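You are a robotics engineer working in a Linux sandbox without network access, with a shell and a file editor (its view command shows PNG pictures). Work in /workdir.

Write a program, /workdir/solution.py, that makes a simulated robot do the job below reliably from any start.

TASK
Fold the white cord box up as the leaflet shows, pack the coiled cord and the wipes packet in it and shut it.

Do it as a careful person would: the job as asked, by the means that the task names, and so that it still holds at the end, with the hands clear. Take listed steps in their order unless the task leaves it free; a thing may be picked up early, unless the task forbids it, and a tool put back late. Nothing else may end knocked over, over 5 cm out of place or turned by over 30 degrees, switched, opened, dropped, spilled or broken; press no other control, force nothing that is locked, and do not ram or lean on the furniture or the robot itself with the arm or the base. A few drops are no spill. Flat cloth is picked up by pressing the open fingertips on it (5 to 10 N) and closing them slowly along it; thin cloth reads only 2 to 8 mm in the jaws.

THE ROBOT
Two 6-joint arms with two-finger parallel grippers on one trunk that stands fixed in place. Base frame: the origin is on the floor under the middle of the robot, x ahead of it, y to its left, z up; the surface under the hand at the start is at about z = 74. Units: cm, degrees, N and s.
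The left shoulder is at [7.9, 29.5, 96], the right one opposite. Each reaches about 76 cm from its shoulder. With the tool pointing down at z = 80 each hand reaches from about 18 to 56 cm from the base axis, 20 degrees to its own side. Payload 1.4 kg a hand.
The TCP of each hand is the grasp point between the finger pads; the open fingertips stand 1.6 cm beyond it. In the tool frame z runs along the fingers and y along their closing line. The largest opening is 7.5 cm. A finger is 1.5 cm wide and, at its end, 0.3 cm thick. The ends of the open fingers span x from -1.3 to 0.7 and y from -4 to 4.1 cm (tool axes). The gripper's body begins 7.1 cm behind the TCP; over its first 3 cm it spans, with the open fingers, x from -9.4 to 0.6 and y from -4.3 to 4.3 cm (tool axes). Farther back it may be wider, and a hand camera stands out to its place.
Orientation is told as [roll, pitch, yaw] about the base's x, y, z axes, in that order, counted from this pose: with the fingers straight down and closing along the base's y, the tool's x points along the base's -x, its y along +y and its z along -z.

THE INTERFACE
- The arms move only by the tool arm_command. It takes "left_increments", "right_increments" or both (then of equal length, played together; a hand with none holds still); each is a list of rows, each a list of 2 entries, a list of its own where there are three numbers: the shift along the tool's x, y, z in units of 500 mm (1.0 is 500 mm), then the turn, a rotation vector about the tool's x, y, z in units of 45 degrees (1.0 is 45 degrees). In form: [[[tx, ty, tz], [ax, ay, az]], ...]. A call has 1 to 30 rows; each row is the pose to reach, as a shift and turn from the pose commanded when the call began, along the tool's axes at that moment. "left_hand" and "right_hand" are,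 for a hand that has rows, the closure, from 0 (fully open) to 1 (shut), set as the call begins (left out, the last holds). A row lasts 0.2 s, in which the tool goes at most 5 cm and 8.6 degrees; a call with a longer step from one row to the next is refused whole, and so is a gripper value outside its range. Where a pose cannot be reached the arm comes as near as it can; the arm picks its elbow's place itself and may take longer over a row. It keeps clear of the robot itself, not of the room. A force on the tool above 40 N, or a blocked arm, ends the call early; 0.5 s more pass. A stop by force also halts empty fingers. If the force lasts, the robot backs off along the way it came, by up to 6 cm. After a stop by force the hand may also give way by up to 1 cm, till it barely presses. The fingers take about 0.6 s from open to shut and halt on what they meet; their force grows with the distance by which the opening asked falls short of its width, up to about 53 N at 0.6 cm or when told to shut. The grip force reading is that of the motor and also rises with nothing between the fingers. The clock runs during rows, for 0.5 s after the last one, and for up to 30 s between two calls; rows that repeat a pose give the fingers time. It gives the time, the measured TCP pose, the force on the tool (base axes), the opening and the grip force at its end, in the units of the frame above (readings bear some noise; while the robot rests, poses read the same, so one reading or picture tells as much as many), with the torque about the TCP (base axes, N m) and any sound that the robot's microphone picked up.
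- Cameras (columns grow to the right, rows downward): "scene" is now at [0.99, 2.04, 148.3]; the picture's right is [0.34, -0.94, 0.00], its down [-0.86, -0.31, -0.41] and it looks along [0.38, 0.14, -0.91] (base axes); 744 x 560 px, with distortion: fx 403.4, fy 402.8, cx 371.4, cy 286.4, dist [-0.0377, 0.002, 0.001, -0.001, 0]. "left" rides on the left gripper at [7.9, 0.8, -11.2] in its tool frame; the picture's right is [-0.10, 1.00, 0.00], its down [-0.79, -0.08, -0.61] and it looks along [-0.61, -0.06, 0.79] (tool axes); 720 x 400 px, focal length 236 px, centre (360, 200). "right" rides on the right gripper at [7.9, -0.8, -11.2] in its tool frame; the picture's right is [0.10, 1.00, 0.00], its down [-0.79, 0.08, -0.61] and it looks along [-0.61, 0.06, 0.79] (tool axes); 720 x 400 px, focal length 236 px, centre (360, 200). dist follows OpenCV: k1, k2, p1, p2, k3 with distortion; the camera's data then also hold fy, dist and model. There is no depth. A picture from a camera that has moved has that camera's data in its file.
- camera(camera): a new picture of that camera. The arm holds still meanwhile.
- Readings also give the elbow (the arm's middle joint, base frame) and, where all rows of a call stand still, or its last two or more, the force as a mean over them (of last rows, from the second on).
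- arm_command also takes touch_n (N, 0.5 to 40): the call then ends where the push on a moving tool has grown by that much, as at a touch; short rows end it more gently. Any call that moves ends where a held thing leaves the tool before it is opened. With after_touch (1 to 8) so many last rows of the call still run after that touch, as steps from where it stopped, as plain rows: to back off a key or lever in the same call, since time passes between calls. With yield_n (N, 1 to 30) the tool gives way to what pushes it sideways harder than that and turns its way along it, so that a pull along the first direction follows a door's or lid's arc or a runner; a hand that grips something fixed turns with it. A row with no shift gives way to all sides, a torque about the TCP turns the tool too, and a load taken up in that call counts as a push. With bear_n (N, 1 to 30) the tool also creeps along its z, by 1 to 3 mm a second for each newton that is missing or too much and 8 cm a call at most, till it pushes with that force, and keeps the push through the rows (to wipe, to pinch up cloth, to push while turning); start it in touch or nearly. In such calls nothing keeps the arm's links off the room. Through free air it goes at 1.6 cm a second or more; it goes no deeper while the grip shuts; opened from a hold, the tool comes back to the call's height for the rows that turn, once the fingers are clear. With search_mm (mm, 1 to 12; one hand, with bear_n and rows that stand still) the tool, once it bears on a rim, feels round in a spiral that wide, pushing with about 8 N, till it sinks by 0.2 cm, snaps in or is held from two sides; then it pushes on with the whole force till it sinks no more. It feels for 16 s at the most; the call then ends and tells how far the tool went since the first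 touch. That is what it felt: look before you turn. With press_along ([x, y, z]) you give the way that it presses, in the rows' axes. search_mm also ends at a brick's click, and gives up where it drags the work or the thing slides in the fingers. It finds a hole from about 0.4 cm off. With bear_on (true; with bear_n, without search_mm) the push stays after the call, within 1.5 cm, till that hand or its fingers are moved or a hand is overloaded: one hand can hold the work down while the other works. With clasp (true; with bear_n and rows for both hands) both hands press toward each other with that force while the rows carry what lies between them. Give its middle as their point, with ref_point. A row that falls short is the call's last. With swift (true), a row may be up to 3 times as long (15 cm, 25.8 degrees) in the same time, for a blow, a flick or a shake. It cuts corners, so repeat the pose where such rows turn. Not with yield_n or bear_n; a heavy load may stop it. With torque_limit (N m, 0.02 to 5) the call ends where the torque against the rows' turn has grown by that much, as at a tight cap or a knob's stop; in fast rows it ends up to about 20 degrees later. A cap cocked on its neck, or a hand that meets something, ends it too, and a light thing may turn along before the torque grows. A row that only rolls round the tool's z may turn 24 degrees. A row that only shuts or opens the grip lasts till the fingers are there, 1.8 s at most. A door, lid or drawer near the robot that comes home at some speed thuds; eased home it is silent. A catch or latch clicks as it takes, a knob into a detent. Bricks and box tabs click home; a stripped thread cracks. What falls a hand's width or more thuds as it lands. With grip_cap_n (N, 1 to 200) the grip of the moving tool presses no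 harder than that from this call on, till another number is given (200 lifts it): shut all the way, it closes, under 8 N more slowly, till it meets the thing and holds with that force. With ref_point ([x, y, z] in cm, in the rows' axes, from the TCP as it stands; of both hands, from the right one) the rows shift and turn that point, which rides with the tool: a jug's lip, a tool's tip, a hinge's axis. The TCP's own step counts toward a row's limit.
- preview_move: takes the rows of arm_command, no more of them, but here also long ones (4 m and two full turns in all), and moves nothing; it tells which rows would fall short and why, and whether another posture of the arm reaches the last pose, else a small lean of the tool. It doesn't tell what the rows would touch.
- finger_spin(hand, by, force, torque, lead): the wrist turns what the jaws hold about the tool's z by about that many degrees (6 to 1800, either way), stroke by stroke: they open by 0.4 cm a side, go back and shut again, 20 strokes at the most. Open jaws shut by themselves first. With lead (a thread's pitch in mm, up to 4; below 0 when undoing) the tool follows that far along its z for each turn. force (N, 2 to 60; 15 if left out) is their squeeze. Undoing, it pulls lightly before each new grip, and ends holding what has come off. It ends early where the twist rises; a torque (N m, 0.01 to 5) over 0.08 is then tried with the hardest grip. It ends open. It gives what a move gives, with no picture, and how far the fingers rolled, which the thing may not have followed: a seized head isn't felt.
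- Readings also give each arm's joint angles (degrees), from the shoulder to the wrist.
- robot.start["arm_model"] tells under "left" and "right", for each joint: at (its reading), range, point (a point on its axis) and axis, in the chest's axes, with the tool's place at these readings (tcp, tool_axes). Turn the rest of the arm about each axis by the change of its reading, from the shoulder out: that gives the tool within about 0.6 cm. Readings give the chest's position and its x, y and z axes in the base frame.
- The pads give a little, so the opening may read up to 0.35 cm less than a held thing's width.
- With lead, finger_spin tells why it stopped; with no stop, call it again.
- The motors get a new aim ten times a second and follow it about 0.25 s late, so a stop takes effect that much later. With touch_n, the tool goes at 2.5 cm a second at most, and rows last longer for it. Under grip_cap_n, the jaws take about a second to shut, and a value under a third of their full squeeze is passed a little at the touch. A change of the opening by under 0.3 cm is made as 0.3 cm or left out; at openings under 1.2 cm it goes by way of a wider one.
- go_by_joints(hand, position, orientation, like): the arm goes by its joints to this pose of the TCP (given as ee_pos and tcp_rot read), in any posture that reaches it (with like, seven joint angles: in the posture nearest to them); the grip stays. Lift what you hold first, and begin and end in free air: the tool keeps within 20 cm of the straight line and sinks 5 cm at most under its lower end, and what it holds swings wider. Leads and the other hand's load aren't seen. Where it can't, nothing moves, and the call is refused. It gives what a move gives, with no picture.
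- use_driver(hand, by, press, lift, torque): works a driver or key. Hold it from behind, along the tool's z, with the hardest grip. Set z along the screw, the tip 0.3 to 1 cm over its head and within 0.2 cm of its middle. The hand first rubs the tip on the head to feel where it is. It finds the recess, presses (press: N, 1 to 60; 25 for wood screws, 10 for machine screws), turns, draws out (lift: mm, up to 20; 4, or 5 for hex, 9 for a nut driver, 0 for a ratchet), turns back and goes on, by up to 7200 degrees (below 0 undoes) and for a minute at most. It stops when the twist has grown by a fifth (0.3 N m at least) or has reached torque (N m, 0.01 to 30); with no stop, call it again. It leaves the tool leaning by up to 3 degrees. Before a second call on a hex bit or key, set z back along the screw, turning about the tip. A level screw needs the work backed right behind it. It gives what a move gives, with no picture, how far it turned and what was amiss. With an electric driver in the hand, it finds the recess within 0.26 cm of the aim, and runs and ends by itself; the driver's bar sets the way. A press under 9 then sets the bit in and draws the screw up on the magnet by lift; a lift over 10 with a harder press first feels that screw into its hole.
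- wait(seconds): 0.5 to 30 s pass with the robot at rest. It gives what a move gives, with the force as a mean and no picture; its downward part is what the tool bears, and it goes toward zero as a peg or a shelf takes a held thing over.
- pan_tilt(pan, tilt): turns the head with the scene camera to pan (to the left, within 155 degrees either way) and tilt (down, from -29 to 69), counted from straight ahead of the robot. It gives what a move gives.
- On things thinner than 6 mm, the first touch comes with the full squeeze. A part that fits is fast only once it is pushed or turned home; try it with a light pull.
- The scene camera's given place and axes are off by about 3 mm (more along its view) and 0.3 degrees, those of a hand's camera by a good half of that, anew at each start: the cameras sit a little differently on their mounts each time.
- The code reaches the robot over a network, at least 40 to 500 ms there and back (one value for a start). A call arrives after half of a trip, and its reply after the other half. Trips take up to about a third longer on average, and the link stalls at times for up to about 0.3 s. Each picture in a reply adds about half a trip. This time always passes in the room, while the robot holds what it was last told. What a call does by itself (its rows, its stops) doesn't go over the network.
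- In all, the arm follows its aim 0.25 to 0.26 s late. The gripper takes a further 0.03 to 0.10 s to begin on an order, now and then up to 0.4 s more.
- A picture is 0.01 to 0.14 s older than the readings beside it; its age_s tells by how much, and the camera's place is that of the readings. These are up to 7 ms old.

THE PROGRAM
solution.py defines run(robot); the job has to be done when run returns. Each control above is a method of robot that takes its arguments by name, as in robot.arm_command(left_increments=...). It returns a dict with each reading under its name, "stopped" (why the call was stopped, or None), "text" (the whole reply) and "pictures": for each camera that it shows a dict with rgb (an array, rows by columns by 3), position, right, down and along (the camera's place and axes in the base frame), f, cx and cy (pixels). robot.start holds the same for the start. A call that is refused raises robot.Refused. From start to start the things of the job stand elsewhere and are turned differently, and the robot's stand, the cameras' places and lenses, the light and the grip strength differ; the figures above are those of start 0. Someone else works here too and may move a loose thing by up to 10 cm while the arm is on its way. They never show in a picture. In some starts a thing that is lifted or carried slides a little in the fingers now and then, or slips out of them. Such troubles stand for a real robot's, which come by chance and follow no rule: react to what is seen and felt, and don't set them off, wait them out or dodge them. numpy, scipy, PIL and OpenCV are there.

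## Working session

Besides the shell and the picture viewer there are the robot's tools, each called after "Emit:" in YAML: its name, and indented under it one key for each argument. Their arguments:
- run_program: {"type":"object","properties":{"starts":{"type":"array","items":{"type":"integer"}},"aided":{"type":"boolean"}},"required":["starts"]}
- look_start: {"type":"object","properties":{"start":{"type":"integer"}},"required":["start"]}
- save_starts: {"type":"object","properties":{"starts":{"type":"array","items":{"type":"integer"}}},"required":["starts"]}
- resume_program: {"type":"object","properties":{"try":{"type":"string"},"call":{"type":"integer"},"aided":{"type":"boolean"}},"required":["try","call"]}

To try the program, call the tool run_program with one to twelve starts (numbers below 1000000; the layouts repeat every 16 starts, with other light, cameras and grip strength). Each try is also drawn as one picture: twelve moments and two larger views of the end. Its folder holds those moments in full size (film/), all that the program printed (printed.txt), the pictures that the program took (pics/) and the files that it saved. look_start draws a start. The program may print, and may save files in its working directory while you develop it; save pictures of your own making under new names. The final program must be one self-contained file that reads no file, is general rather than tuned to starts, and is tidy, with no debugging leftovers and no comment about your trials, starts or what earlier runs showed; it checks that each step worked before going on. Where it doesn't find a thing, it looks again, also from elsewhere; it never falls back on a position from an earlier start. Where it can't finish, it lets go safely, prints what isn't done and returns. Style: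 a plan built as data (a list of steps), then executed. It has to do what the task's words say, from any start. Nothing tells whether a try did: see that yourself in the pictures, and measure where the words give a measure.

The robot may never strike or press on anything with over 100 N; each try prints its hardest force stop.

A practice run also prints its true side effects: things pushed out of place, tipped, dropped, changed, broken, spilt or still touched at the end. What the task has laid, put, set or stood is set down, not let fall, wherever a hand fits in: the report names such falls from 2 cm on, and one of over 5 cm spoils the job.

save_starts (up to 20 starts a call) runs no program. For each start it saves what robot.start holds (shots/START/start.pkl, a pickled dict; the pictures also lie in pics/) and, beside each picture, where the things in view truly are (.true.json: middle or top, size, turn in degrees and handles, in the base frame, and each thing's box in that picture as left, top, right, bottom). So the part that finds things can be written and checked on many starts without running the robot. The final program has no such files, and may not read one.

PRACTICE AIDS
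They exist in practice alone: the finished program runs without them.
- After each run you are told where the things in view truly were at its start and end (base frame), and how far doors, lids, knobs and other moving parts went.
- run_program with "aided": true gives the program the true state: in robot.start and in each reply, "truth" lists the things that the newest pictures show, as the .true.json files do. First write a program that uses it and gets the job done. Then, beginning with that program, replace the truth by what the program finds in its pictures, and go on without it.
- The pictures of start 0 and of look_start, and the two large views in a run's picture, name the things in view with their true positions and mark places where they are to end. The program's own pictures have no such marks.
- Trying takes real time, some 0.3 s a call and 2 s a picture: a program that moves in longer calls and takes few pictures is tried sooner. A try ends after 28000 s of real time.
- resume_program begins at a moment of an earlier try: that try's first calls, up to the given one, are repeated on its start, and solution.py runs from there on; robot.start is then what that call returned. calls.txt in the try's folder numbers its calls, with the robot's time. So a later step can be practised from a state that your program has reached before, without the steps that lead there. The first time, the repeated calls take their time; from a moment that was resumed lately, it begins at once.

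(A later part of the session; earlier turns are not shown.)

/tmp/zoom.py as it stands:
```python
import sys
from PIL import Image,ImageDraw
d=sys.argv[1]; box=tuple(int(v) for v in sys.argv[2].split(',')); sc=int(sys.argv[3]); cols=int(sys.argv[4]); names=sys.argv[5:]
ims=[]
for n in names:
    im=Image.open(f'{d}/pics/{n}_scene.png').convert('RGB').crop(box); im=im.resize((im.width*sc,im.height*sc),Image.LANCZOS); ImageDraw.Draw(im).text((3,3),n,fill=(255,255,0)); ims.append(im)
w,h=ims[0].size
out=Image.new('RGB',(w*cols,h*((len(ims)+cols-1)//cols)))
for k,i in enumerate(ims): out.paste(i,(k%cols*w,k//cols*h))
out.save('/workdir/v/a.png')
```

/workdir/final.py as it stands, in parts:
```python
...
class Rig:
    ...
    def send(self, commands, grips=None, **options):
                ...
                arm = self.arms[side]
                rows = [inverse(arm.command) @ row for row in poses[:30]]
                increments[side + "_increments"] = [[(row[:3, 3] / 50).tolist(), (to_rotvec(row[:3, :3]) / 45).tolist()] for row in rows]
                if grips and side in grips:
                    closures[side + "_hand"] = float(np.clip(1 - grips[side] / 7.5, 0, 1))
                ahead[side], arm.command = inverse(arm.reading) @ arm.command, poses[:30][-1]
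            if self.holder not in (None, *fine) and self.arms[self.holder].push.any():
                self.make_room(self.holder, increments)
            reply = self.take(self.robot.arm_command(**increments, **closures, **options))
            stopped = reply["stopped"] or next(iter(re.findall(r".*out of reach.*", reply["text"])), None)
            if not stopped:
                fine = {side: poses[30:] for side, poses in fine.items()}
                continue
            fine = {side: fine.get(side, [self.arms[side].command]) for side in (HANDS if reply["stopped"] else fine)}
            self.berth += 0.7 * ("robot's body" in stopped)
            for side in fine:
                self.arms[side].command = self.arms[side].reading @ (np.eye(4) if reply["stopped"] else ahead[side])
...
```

View /workdir/v/a.png

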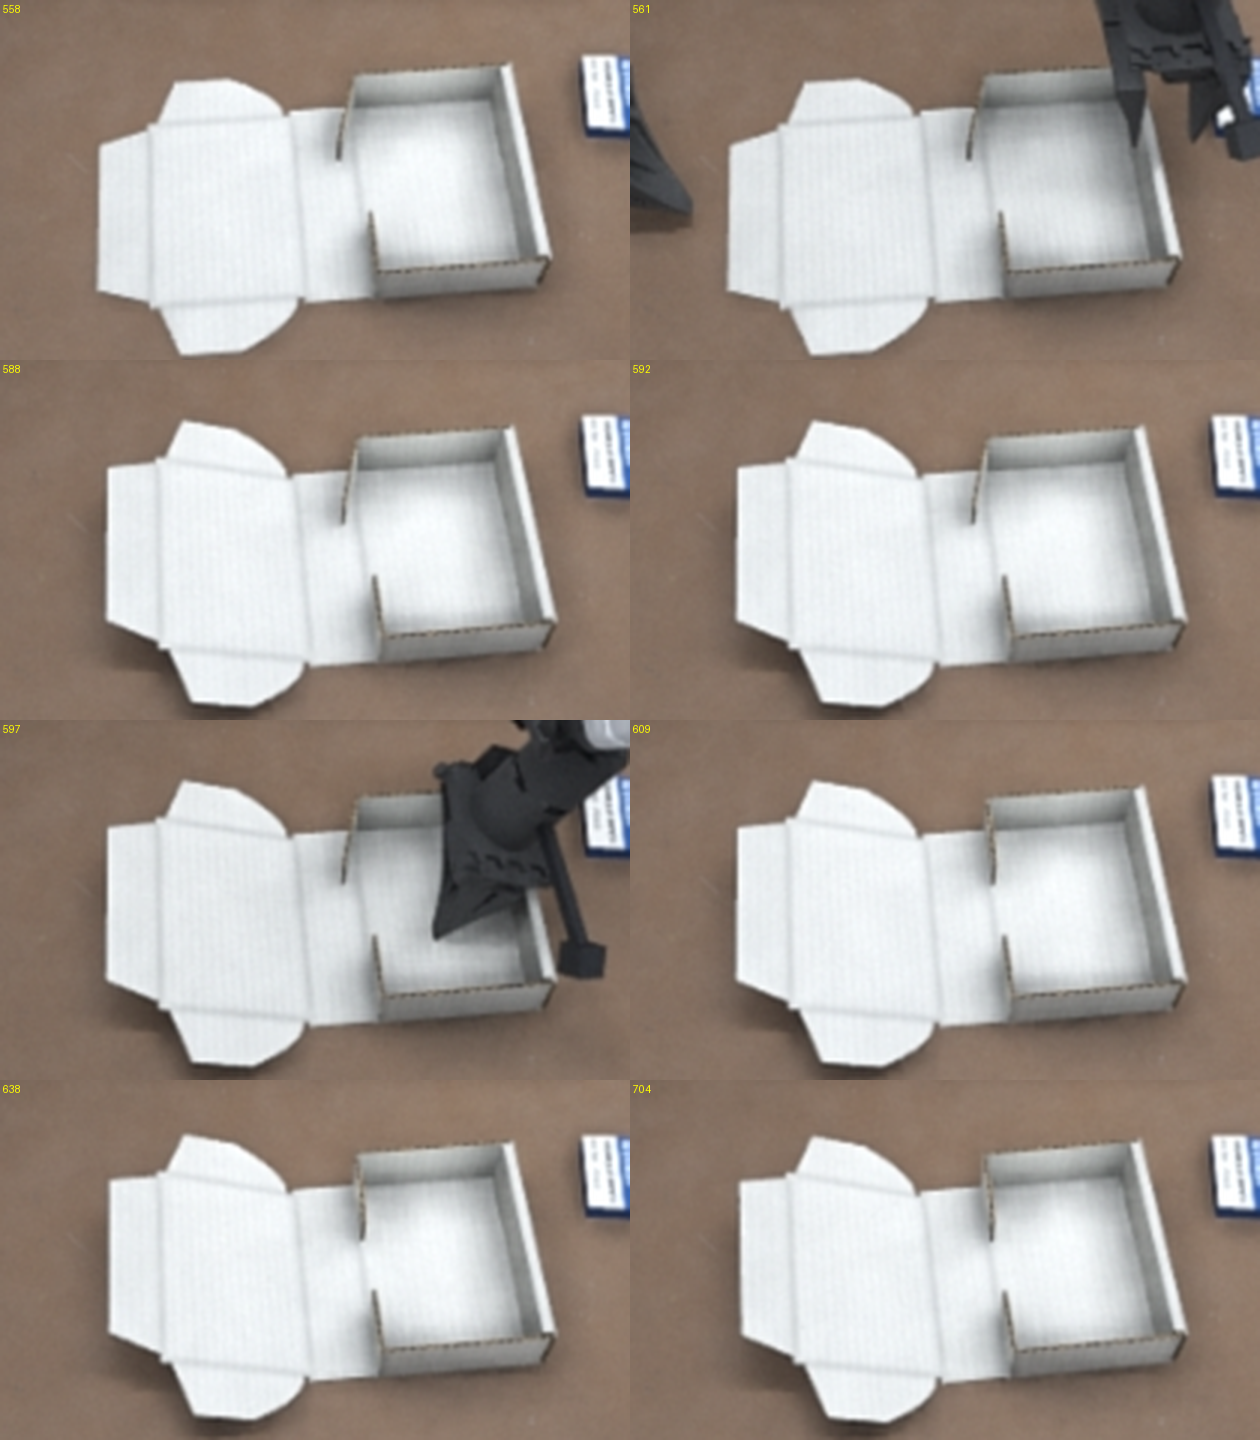

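```bash
cd /workdir && cat mk.sh; ls src; cat src/*dev* 2>/dev/null | head -150; sed -n 545,672p runs/096_start500002/calls.txt | tr '\n' ';' | sed 's/ s / /g; s/arm_command/A/g'; ls runs/096_start500002/film
```

```text
# mk.sh final | mk.sh [checkpoint file] ; env STOP, MAXFAIL, EXP
cat src/[a-i]_*.py > final.py
if [ "$1" = final ]; then cp final.py solution.py; python3 -c "import solution"; exit; fi
cat final.py src/x_dev.py $EXP > solution.py
echo "STOP=${STOP:-100};MAXFAIL=${MAXFAIL:-4}" >> solution.py
python3 - "$1" <<'Q'
import sys,base64,zlib,pickle
f=sys.argv[1]
if f:
    b=open(f,'rb').read();print('resume at call',pickle.loads(b)['n'])
    open('solution.py','a').write('\nSTATE=%r\n'%base64.b64encode(zlib.compress(b)))
else: open('solution.py','a').write('\nSTATE=None\n')
Q
cd /tmp && python3 -c "import runpy;runpy.run_path('/workdir/solution.py')"
a_geom.py
b_arm.py
c_card.py
d_see.py
e_rig.py
f_job.py
g_fold.py
h_pack.py
i_plan.py
x_dev.py


# ======== DEV
import pickle, time, sys, traceback
np.set_printoptions(precision=2, suppress=True, linewidth=200)
SHORT={'left side':'Ls','right side':'Rs','left front ear':'Lf','right front ear':'Rf','left back ear':'Lb','right back ear':'Rb','front wall':'F','wall top':'T','inner wall':'I','back wall':'B','lid':'D','left lid wing':'Lw','right lid wing':'Rw','lid flap':'P'}
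DEV={'job':None,'truth':None,'step':-1,'t0':time.time()}
LOG=open('log.txt','w',buffering=1)
def log(*a): print(*a,file=LOG)
_print=print
def print(*a,**k):
    _print(*a,**k)
    if 'file' not in k: _print('##',*a,file=LOG)
def truth_box(truth):
    T={t['name'][15:]:t for t in truth if t['name'].startswith('white cord box')}
    a=[];b=[]
    for n,p in (('left side',(0,8.42)),('right side',(0,-8.42)),('front wall',(-6.27,0)),('back wall',(6.23,0))):
        if n in T: a.append(p);b.append(T[n]['pivot'][:2])
    a.append((0,0));b.append(T['']['centre'][:2])
    a=np.array(a);b=np.array(b);A=a-a.mean(0);B=b-b.mean(0)
    yaw=np.degrees(np.arctan2((A[:,0]*B[:,1]-A[:,1]*B[:,0]).sum(),(A*B).sum()))
    c=b.mean(0)-turn((0,0,1),yaw)[:2,:2]@a.mean(0)
    return c[0],c[1],yaw
def told(things=False):
    tr=DEV['truth'];s=''
    if tr:
        T={t['name'][15:]:t for t in tr if t['name'].startswith('white cord box')}
        s+=' '.join('%s%.0f'%(SHORT[n],T[n]['now']) for n in SHORT if n in T and abs(T[n]['now'])>1.5)
        if '' in T: s+=' | %.1f %.1f %.1f y%.1f t%s'%(*T['']['centre'],truth_box(tr)[2],T['']['tilt'])
        if things:
            for t in tr:
                if t['name'] in('coiled cord','wipes packet'): s+=' %s(%.1f %.1f %.1f y%.0f t%s)'%(t['name'][0].upper(),*t['centre'],t['yaw'],t['tilt'])
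    return s
def where():
    f=sys._getframe(2);out=[]
    while f:
        if isinstance(f.f_locals.get('self'),Hands) and f.f_code.co_name[0]!='<' and f.f_code.co_name not in('go','follow'): out.append('%s:%d'%(f.f_code.co_name,f.f_lineno))
        f=f.f_back
    return '>'.join(x if i==len(out[:3])-1 or i==0 else x.split(':')[0] for i,x in enumerate(out[:3][::-1]))
class Counted:
    def __init__(s,robot,n=0): s.r=robot;s.n=n;s.start=robot.start;s.Refused=robot.Refused
    def __getattr__(s,k):
        f=getattr(s.r,k)
        def g(**kw):
            r=f(**kw);s.n+=1
            if k=='preview_move':
                if 'other arm' in r['text'] or not DEV.get('pv'): log('   PREVIEW',s.n,r['text'][:400].replace('\n',' / '));DEV['pv']=1
                return r
            if r.get('truth'): DEV['truth']=r['truth']
            DEV['sides']=[h for h in HANDS if h+'_increments' in kw];DEV['kind']=k
            for l in re.findall('heard.*',r['text']): log('   SOUND',s.n,l[:100]);DEV.setdefault('sounds',[]).append((s.n,l[7:40]))
            if 'out of reach' in r['text']: log('   SHORT',s.n,r['text'][:1500].replace('\n',' / '),'SENT',{h:a.sent.round(1) for h,a in DEV['job'].rig.arms.items()})
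            if r.get('stopped'): log('   STOP',s.n,r['stopped'][:150])
            return r
        return g
_take=Rig.take
def take(self,reply):
    r=_take(self,reply);job=DEV['job']
    if job is not None and job.box is not None and DEV['kind']=='arm_command':
        s='';w=where()
        for h in DEV['sides']:
            a=self.arms[h];F=job.frame@mirror(h);t=np.linalg.inv(F)@a.true_pose()@[0,0,TIP,1];e=F[:3,:3].T@self.tip_error(h);p=F[:3,:3].T@a.push
            s+=' %s(%.1f %.1f %.1f) e(%.1f %.1f %.1f) p(%.0f %.0f %.0f) w%.2f'%(h[0],*t[:3],*e,*p,a.width)
        log(self.robot.n,w,s,'|',told('pack' in w or 'pick' in w or 'put_down' in w))
    return r
Rig.take=take
_locate=Hands.locate
def locate(self):
    _locate(self)
    log(self.rig.robot.n,'LOC %.1f %.1f y%.1f'%(*self.box[:2,3],heading(self.box)),' '.join('%s%.0f'%(SHORT[n],self.angles[n]) for n in SHORT if n in self.angles),'||',told(True))
Hands.locate=locate
_sight=Rig.sight
def sight(self,side,box,angles):
    a=self.arms[side];g=a.seen_pose(a.q,a.play,a.error);ok=_sight(self,side,box,angles)
    if ok:
        d=inverse(g)@a.sightings[-1][2];e=inverse(a.seen_pose(a.q,a.play,a.error))@a.sightings[-1][2]
        log(self.robot.n,'SIGHT',side,to_rotvec(d[:3,:3]).round(1),d[:3,3].round(2),'after',to_rotvec(e[:3,:3]).round(1),e[:3,3].round(2))
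    else: log(self.robot.n,'SIGHT',side,'failed')
    return ok
Rig.sight=sight
_shift=Arm.shift_camera
def shift_camera(self,d):
    log('DEPTH',self.side,'%.2f'%d);_shift(self,d)
Arm.shift_camera=shift_camera
_spot=Job.spot_thing
def spot_thing(self,name,view,lift=0.0):
    f=_spot(self,name,view,lift)
    if view is not self.view or f is None or lift: log(self.rig.robot.n,'THING',name,None if f is None else '%.1f %.1f y%.0f'%(*f[:2,3],heading(f)),'||',told(True).split('|')[-1])
    return f
Job.spot_thing=spot_thing
def save(job,index):
    r=job.rig
    st=dict(n=r.robot.n,index=index,arms={s:a.__dict__ for s,a in r.arms.items()},rig={k:v for k,v in r.__dict__.items() if k not in('arms','robot')},
            job={k:v for k,v in job.__dict__.items() if k not in('rig','view','table')},table=job.table and job.table.__dict__)
    pickle.dump(st,open('ck_%02d.pkl'%index,'wb'))
_attempt=attempt
def attempt(job,*step):
    i=[p[0] for p in PLAN].index(step[0]) if step[0] in [p[0] for p in PLAN] else 99
    log('==== step',i,step[0],'call',job.rig.robot.n,'t %.0f'%(time.time()-DEV['t0']))
    if i>=STOP: raise SystemExit
    ok=_attempt(job,*step)
    log('==== end',i,ok,told(True))
    if ok: save(job,i+1)
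    else:
        DEV['fails']=DEV.get('fails',0)+1;print('  at call',job.rig.robot.n,told());save(job,100+i)
        if DEV['fails']>=MAXFAIL: raise SystemExit
    return ok
def run(robot):
    if STATE:
        import base64,zlib
        st=pickle.loads(zlib.decompress(base64.b64decode(STATE)))
        job=Job.__new__(Job);job.__dict__.update(st['job']);job.view=None
        job.table=Table.__new__(Table);job.table.__dict__.update(st['table'])
        rig=job.rig=Rig.__new__(Rig);rig.__dict__.update(st['rig']);rig.robot=Counted(robot,st['n']);rig.arms={}
        for s,d in st['arms'].items():
            rig.arms[s]=Arm.__new__(Arm);rig.arms[s].__dict__.update(d);rig.arms[s].__dict__.setdefault('camera_shift',np.eye(4))
        rig.__dict__.setdefault('holder',None)
        if not hasattr(job.table,'verge'):
            t=job.table;t.verge=(MAP[...,0]>t.near)&(MAP[...,0]<t.far)&(MAP[...,1]<t.right+1)&(MAP[...,1]>t.right-8);t.cells=t.cells|t.verge
            job.locked={} if st['index']%100<12 else {**ROLLED,'left front ear':90,'right front ear':90,**({'left back ear':90,'right back ear':90} if st['index']%100>12 else {})}
        job.__dict__.setdefault('curled',False)
        first=st['index']%100;job.places=working_places(job.table)
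    else: job=Job(Counted(robot));first=0
    DEV['job']=job
    try:
        if 'exp' in globals(): exp(job,first)
        else: execute(job,PLAN[first:])
    except SystemExit: pass
    except Exception: print(traceback.format_exc()[-900:])
    print('calls',job.rig.robot.n,told(True),DEV.get('sounds'))
545 793.0 A;546 793.1 preview_move;547 794.3 A;548 796.3 A;549 797.8 A;550 800.2 A;551 800.4 camera;552 802.1 A;553 803.0 go_by_joints;554 803.9 go_by_joints;555 804.1 camera;556 807.1 A;557 807.2 camera;558 809.2 A;559 812.2 A;560 812.4 camera;561 813.0 preview_move;562 817.5 A;563 817.6 preview_move;564 821.2 A;565 821.4 preview_move;566 823.6 A;567 823.8 preview_move;568 825.0 A;569 827.0 A;570 828.5 A;571 831.3 A;572 831.5 camera;573 835.4 A;574 837.9 A;575 838.0 camera;576 839.7 A;577 840.8 A;578 842.0 A;579 845.6 A;580 847.0 A;581 848.7 A;582 850.6 A;583 852.0 A;584 854.5 A;585 855.7 A;586 857.5 A;587 860.6 A;588 860.7 camera;589 861.4 preview_move;590 868.2 A;591 868.4 preview_move;592 870.6 A;593 883.2 wait;594 883.4 preview_move;595 888.8 A;596 889.0 preview_move;597 890.2 A;598 892.3 A;599 893.7 A;600 896.2 A;601 896.3 camera;602 898.1 A;603 899.0 go_by_joints;604 899.9 go_by_joints;605 900.0 camera;606 903.9 A;607 906.2 A;608 906.3 camera;609 908.1 A;610 909.1 A;611 910.1 A;612 913.6 A;613 915.1 A;614 916.7 A;615 918.6 A;616 920.0 A;617 922.1 A;618 923.4 A;619 925.2 A;620 928.3 A;621 928.6 camera;622 929.2 preview_move;623 935.9 A;624 936.0 preview_move;625 938.2 A;626 950.9 wait;627 951.0 preview_move;628 956.4 A;629 956.6 preview_move;630 957.9 A;631 959.9 A;632 961.4 A;633 963.8 A;634 964.0 camera;635 965.7 A;636 966.5 go_by_joints;637 967.4 go_by_joints;638 967.5 camera;639 971.4 A;640 973.6 A;641 973.8 camera;642 975.5 A;643 976.5 A;644 977.5 A;645 981.0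 A;646 982.4 A;647 984.0 A;648 985.9 A;649 987.5 A;650 989.6 A;651 990.8 A;652 992.6 A;653 995.7 A;654 995.8 camera;655 996.4 preview_move;656 1003.2 A;657 1003.3 preview_move;658 1005.5 A;659 1018.2 wait;660 1018.3 preview_move;661 1024.0 A;662 1024.1 preview_move;663 1025.3 A;664 1027.3 A;665 1028.8 A;666 1031.2 A;667 1031.3 camera;668 1033.3 A;669 1034.2 go_by_joints;670 1035.0 go_by_joints;00_0s.png
01_115s.png
02_275s.png
03_393s.png
04_505s.png
05_560s.png
06_717s.png
07_807s.png
08_896s.png
09_929s.png
10_974s.png
11_1035s.png
```

```bash
cd /workdir && cat src/d_see.py | sed -n 1,400p | grep -n "def " ; grep -n "def track_box" -A75 src/d_see.py; grep -n "def scan_fold" -A25 src/d_see.py
```

```text
11:def on_map(polygons):
20:def look_up(cells, points):
25:def distance_to(cells):
29:def blobs(mask):
38:    def __init__(self, picture):
58:    def find_brown(self, image):
69:    def distort(self, x, y):
75:    def project(self, points, camera=None):
80:    def shadow(self, points):
85:    def sample(self, image, pixels):
89:    def from_above(self, image, height=0.0):
93:    def inside(self, pixels):
96:    def find_edges(self, pixels, normals, ridge, reach):
111:def edge_normals(drawn):
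118:def fit_edges(view, draw, ridge, spread, reaches):
135:def support(view, drawn, ridge):
143:def track_box(view, box, angles, locked=()):
150:        def state(x):
159:def best_of(tracks):
163:def scan_fold(view, box, angles, name):
170:    def score(angle):
181:def camera_lift(view, blank):
188:def search_box(view, angles, near, yaws, locked=()):
205:def find_cord(view, lift=0.0):
223:def find_wipes(view, allowed, lift=0.0):
237:    def score(x):
249:def find_mat(view):
262:    def __init__(self, view, blank):
143:def track_box(view, box, angles, locked=()):
144-    """Refine the box's pose and the angles of its loose folds: (score, pose, angles), or None if the picture belies them."""
145-    names = [name for name in angles if name not in locked]
146-    spread = np.array([1.0, 1.0, 4.0] + [4.0] * len(names))
147-    for reaches in ((12, 6, 3), (3, 2)):
148-        outline = Outline(box, angles, view.pose[:3, 3])
149-
150-        def state(x):
151-            return box @ flat_pose(*x[:3]), {**angles, **{name: angles[name] + change for name, change in zip(names, x[3:])}}
152-        x, covariance = fit_edges(view, lambda x: view.project(outline.points(*state(x))), outline.ridge, spread, reaches)
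153-        box, angles = state(x)
154-    borne, belied = support(view, view.project(outline.points(box, angles)), outline.ridge)
155-    sure = (np.sqrt(np.diag(covariance)[:3]) < (0.1, 0.1, 0.6)).all()
156-    return (borne - 2 * belied, box, angles) if sure and borne > max(35, 6 * belied, 0.4 * len(outline.ridge)) else None
157-
158-
159-def best_of(tracks):
160-    return max(filter(None, tracks), key=lambda track: track[0], default=None)
161-
162-
163-def scan_fold(view, box, angles, name):
164-    """The angle of one fold that fits the picture best."""
165-    family = [name]
166-    for other, panel in PANELS.items():
167-        if panel[0] in family:
168-            family.append(other)
169-
170-    def score(angle):
171-        tried = {**angles, name: angle}
172-        outline = Outline(box, tried, view.pose[:3, 3], family)
173-        if not len(outline.ridge):
174-            return 0
175-        borne, belied = support(view, view.project(outline.points(box, tried)), outline.ridge)
176-        return borne - belied
177-    tried = np.arange(-12, 103, 2)
178-    return float(tried[np.argmax(np.convolve([score(angle) for angle in tried], (1, 2, 1), "same"))])
179-
180-
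181-def camera_lift(view, blank):
182-    """How much higher the camera is than it is said to be, going by the known size of the flat blank."""
183-    outline = Outline(blank, {}, view.pose[:3, 3])
184-    return fit_edges(view, lambda x: view.project(outline.points(blank @ flat_pose(*x[:3]), {}), up(x[3]) @ view.pose),
185-                     outline.ridge, np.array([1, 1, 3, 0.6]), (3, 2, 2))[0][3]
186-
187-
188-def search_box(view, angles, near, yaws, locked=()):
189-    """Look for the box all over the table. near: a place from which to reckon how it looks."""
190-    evidence = view.from_above(view.white) - view.from_above(view.mat)
191-    half = int(32 / CELL)
192-    evidence = np.pad(evidence, half)
193-    row, column = np.round((np.asarray(near) - MAP[0, 0, :2]) / CELL).astype(int)
194-    found = []
195-    for yaw in yaws:
196-        shape = on_map(view.shadow(corners) for corners in panel_corners(flat_pose(*MAP[row, column, :2], yaw, TABLE_Z), angles))
197-        pattern = np.pad(np.where(shape, 1.0, -3.0 * (distance_to(shape) < 1.5)), half)
198-        scores = cv2.matchTemplate(evidence, pattern[row:row + 2 * half + 1, column:column + 2 * half + 1].astype(np.float32), cv2.TM_CCORR)
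199-        scores[(MAP[..., 0] < 15) | (MAP[..., 0] > 56) | (np.abs(MAP[..., 1]) > 45)] = 0
200-        found.append((scores.max(), yaw, MAP[np.unravel_index(scores.argmax(), scores.shape)]))
201-    found.sort(key=lambda entry: -entry[0])
202-    return best_of(track_box(view, flat_pose(x, y, yaw, z), angles, locked) for _, yaw, (x, y, z) in found[:3])
203-
204-
205-def find_cord(view, lift=0.0):
206-    """The coil's pose (first axis across its two plugs), or None. lift: the height of what it lies on."""
207-    teal = view.from_above(view.teal, lift + CORD_WALL / 2)
208-    cells = np.arange(-15, 16) * CELL
209-    ring = np.abs(np.hypot(*np.meshgrid(cells, cells)) - CORD_RADIUS) < CORD_WALL / 2
210-    share = cv2.filter2D(teal, -1, np.where(ring, 1.0, -0.5) / ring.sum(), borderType=cv2.BORDER_CONSTANT)
211-    if share.max() < 0.3:
212-        return None
213-    middle = MAP[np.unravel_index(share.argmax(), share.shape)]
214-    near = (np.linalg.norm(MAP - middle, axis=2) < CORD_RADIUS + CORD_WALL) & (teal > 0.2)
215-    points, weights = MAP[near][:, :2], np.sqrt(teal[near])
216-    centre = least_squares(lambda c: (np.linalg.norm(points - c, axis=1) - CORD_RADIUS) * weights, middle[:2]).x
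217-    around = np.exp(2j * np.pi * np.arange(60) / 60)
218-    inside = np.c_[centre + 2.3 * np.c_[around.real, around.imag], np.full(60, TABLE_Z + lift + 0.6)]
163:def scan_fold(view, box, angles, name):
164-    """The angle of one fold that fits the picture best."""
165-    family = [name]
166-    for other, panel in PANELS.items():
167-        if panel[0] in family:
168-            family.append(other)
169-
170-    def score(angle):
171-        tried = {**angles, name: angle}
172-        outline = Outline(box, tried, view.pose[:3, 3], family)
173-        if not len(outline.ridge):
174-            return 0
175-        borne, belied = support(view, view.project(outline.points(box, tried)), outline.ridge)
176-        return borne - belied
177-    tried = np.arange(-12, 103, 2)
178-    return float(tried[np.argmax(np.convolve([score(angle) for angle in tried], (1, 2, 1), "same"))])
179-
180-
181-def camera_lift(view, blank):
182-    """How much higher the camera is than it is said to be, going by the known size of the flat blank."""
183-    outline = Outline(blank, {}, view.pose[:3, 3])
184-    return fit_edges(view, lambda x: view.project(outline.points(blank @ flat_pose(*x[:3]), {}), up(x[3]) @ view.pose),
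185-                     outline.ridge, np.array([1, 1, 3, 0.6]), (3, 2, 2))[0][3]
186-
187-
188-def search_box(view, angles, near, yaws, locked=()):
```

```bash
cd /workdir && sed -n 515,556p runs/096_start500002/calls.txt | tr '\n' ';' | sed 's/ s / /g; s/arm_command/A/g'; python3 /tmp/zoom.py runs/096_start500002 220,210,480,360 2 2 561 575 588 612 625 638 658 691
```

```text
515 724.9 A;516 729.0 A;517 729.9 A;518 731.5 A;519 732.8 A;520 735.1 A;521 735.2 camera;522 739.0 A;523 741.4 A;524 741.6 camera;525 743.3 A;526 744.3 A;527 745.4 A;528 746.4 A;529 749.8 A;530 751.2 A;531 752.9 A;532 754.7 A;533 756.2 A;534 758.7 A;535 760.0 A;536 761.9 A;537 765.0 A;538 765.1 camera;539 765.8 preview_move;540 772.4 A;541 772.5 preview_move;542 774.8 A;543 787.4 wait;544 787.5 preview_move;545 793.0 A;546 793.1 preview_move;547 794.3 A;548 796.3 A;549 797.8 A;550 800.2 A;551 800.4 camera;552 802.1 A;553 803.0 go_by_joints;554 803.9 go_by_joints;555 804.1 camera;556 807.1 A;
```

View /workdir/v/a.png

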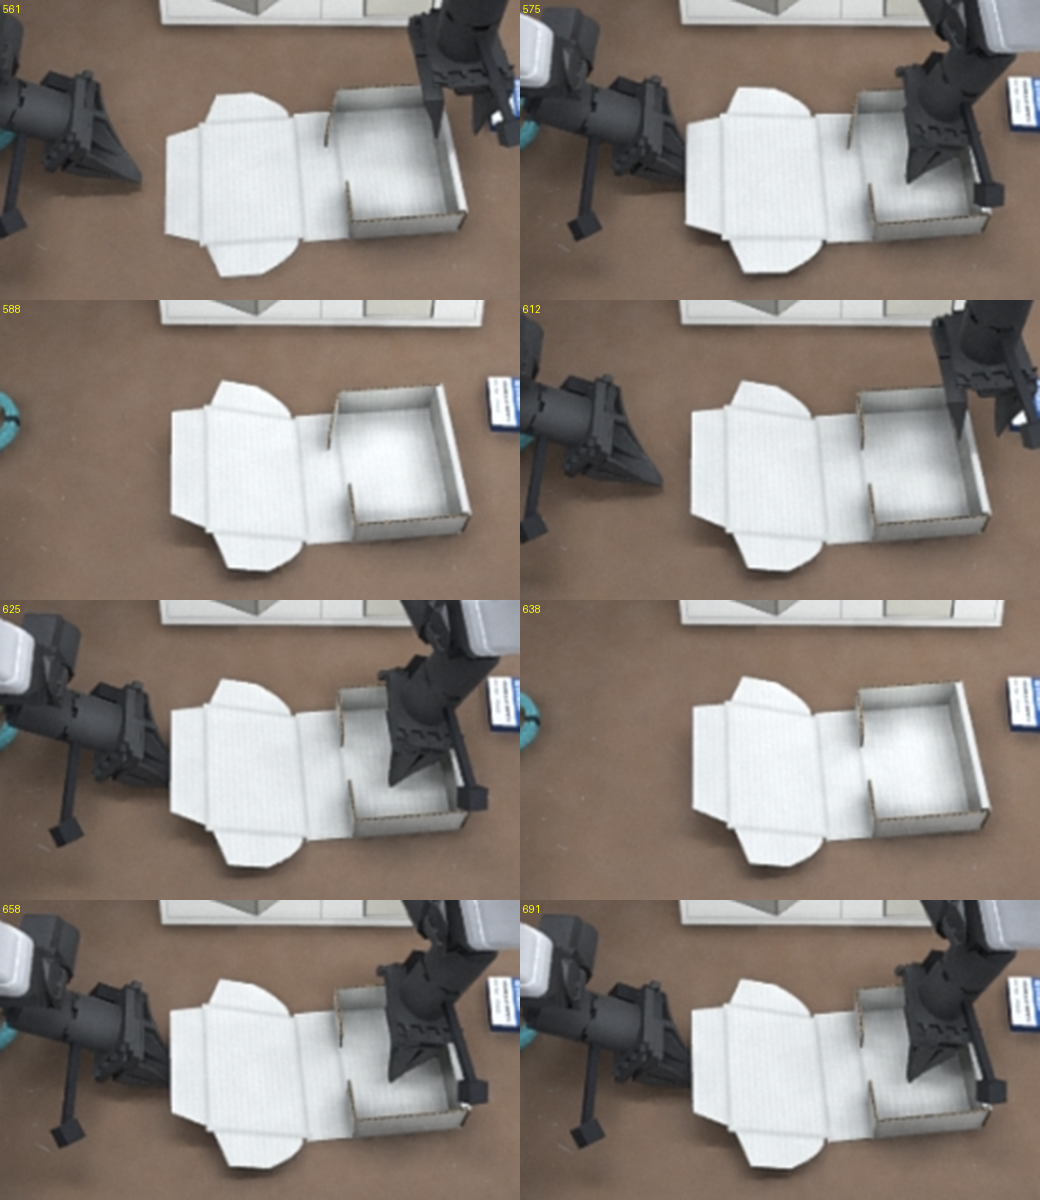

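```bash
cd /workdir && STOP=13 MAXFAIL=2 bash mk.sh
```

```text
(no output)
```

Emit:
run_program:
  starts: [500002]
  aided: true

```text
start 500002: the program ran to its end; ended at 817 s after 546 calls; force stops 0; side effects: none; picture: runs/097_start500002/film.png
truly, at the start (base frame, cm): white cord box middle [28.9, -1.9, 74.1], turned -56.0 degrees; coiled cord middle [34.3, 25.5, 74.8], turned -40.0 degrees; white cord box inside top [29.0, -1.8, 74.3], turned -56.0 degrees; wipes packet middle [48.9, -13.4, 74.8], turned -96.0 degrees; white cord box left back ear middle [30.1, 11.8, 74.1], turned to 0.0 degrees (shut 90.0, open 0.0); white cord box left lid wing middle [37.7, 15.6, 74.1], turned to 0.0 degrees (shut 90.0, open 0.0); orange patch cord middle [29.3, -41.0, 74.2]; blue patch cord middle [28.9, -50.4, 74.2]; white cord box left side middle [22.9, 7.1, 74.1], turned to 0.0 degrees (shut 90.0, open 0.0); white cord box back wall middle [36.1, 2.9, 74.1], turned to -0.0 degrees (shut 90.0, open 0.0); white cord box lid middle [42.8, 7.4, 74.1], turned to -0.0 degrees (shut 90.0, open 0.0); blue plug middle [42.5, -48.0, 74.5], turned -90.0 degrees; orange plug middle [42.9, -43.4, 74.5], turned -90.0 degrees; orange plug middle [42.9, -38.6, 74.5], turned -90.0 degrees; blue plug middle [42.5, -52.8, 74.5], turned -90.0 degrees; white cord box lid flap middle [49.2, 11.6, 74.1], turned to 0.0 degrees (shut 90.0, open 0.0)
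truly, at the end (base frame, cm): white cord box middle [43.2, -8.1, 74.1], turned 7.0 degrees; coiled cord middle [46.5, 42.3, 74.8], turned -104.0 degrees; white cord box inside top [43.1, -8.0, 74.3], turned 7.0 degrees; wipes packet middle [52.6, -21.7, 74.8], turned 180.0 degrees; orange patch cord middle [29.3, -41.0, 74.2]; orange plug middle [42.9, -38.6, 74.5], turned -90.0 degrees; blue patch cord middle [28.9, -50.4, 74.2]; orange plug middle [42.9, -43.4, 74.5], turned -90.0 degrees; white cord box lid flap middle [40.8, 10.3, 87.4], turned to 1.5 degrees (shut 90.0, open 0.0); blue plug middle [42.5, -48.0, 74.5], turned -90.0 degrees; white cord box left front ear middle [38.4, -14.7, 76.6], turned to 89.6 degrees (shut 90.0, open 0.0); white cord box wall top middle [43.9, -14.0, 78.9], turned to 81.0 degrees (shut 90.0, open 0.0); blue plug middle [42.5, -52.8, 74.5], turned -90.0 degrees; white cord box front wall middle [44.0, -14.4, 76.5], turned to 89.5 degrees (shut 90.0, open 0.0); white cord box inner wall middle [43.9, -13.7, 76.6], turned to 98.0 degrees (shut 90.0, open 0.0); white cord box left side middle [34.8, -9.2, 76.5], turned to 88.8 degrees (shut 90.0, open 0.0)
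truly, parts that move: white cord box left back ear turns from 90 (shut) to 0 (open) degrees: 0 at the start, -9.6 to 162.6 on the way, 90.6 at the end; white cord box left lid wing turns from 90 (shut) to 0 (open) degrees: 0 at the start, 0 to 0.7 on the way, 0.5 at the end; white cord box left side turns from 90 (shut) to 0 (open) degrees: 0 at the start, -0.2 to 139.1 on the way, 88.8 at the end; white cord box back wall turns from 90 (shut) to 0 (open) degrees: -0 at the start, -10.4 to 90.5 on the way, 46.4 at the end; white cord box lid turns from 90 (shut) to 0 (open) degrees: -0 at the start, -0.4 to 11.8 on the way, 0.7 at the end; white cord box lid flap turns from 90 (shut) to 0 (open) degrees: 0 at the start, 0 to 2.8 on the way, 1.5 at the end; white cord box right front ear turns from 90 (shut) to 0 (open) degrees: -0 at the start, -8.7 to 157.5 on the way, 89.6 at the end; white cord box right side turns from 90 (shut) to 0 (open) degrees: -0 at the start, -0 to 138.7 on the way, 88.8 at the end
calls 546 Ls89 Lf90 F90 T81 I98 | 43.2 -8.1 74.1 y97.5 t0 C(46.5 42.3 74.8 y-104 t0) W(52.6 -21.7 74.8 y180 t0) [(482, 'click, click')]
```

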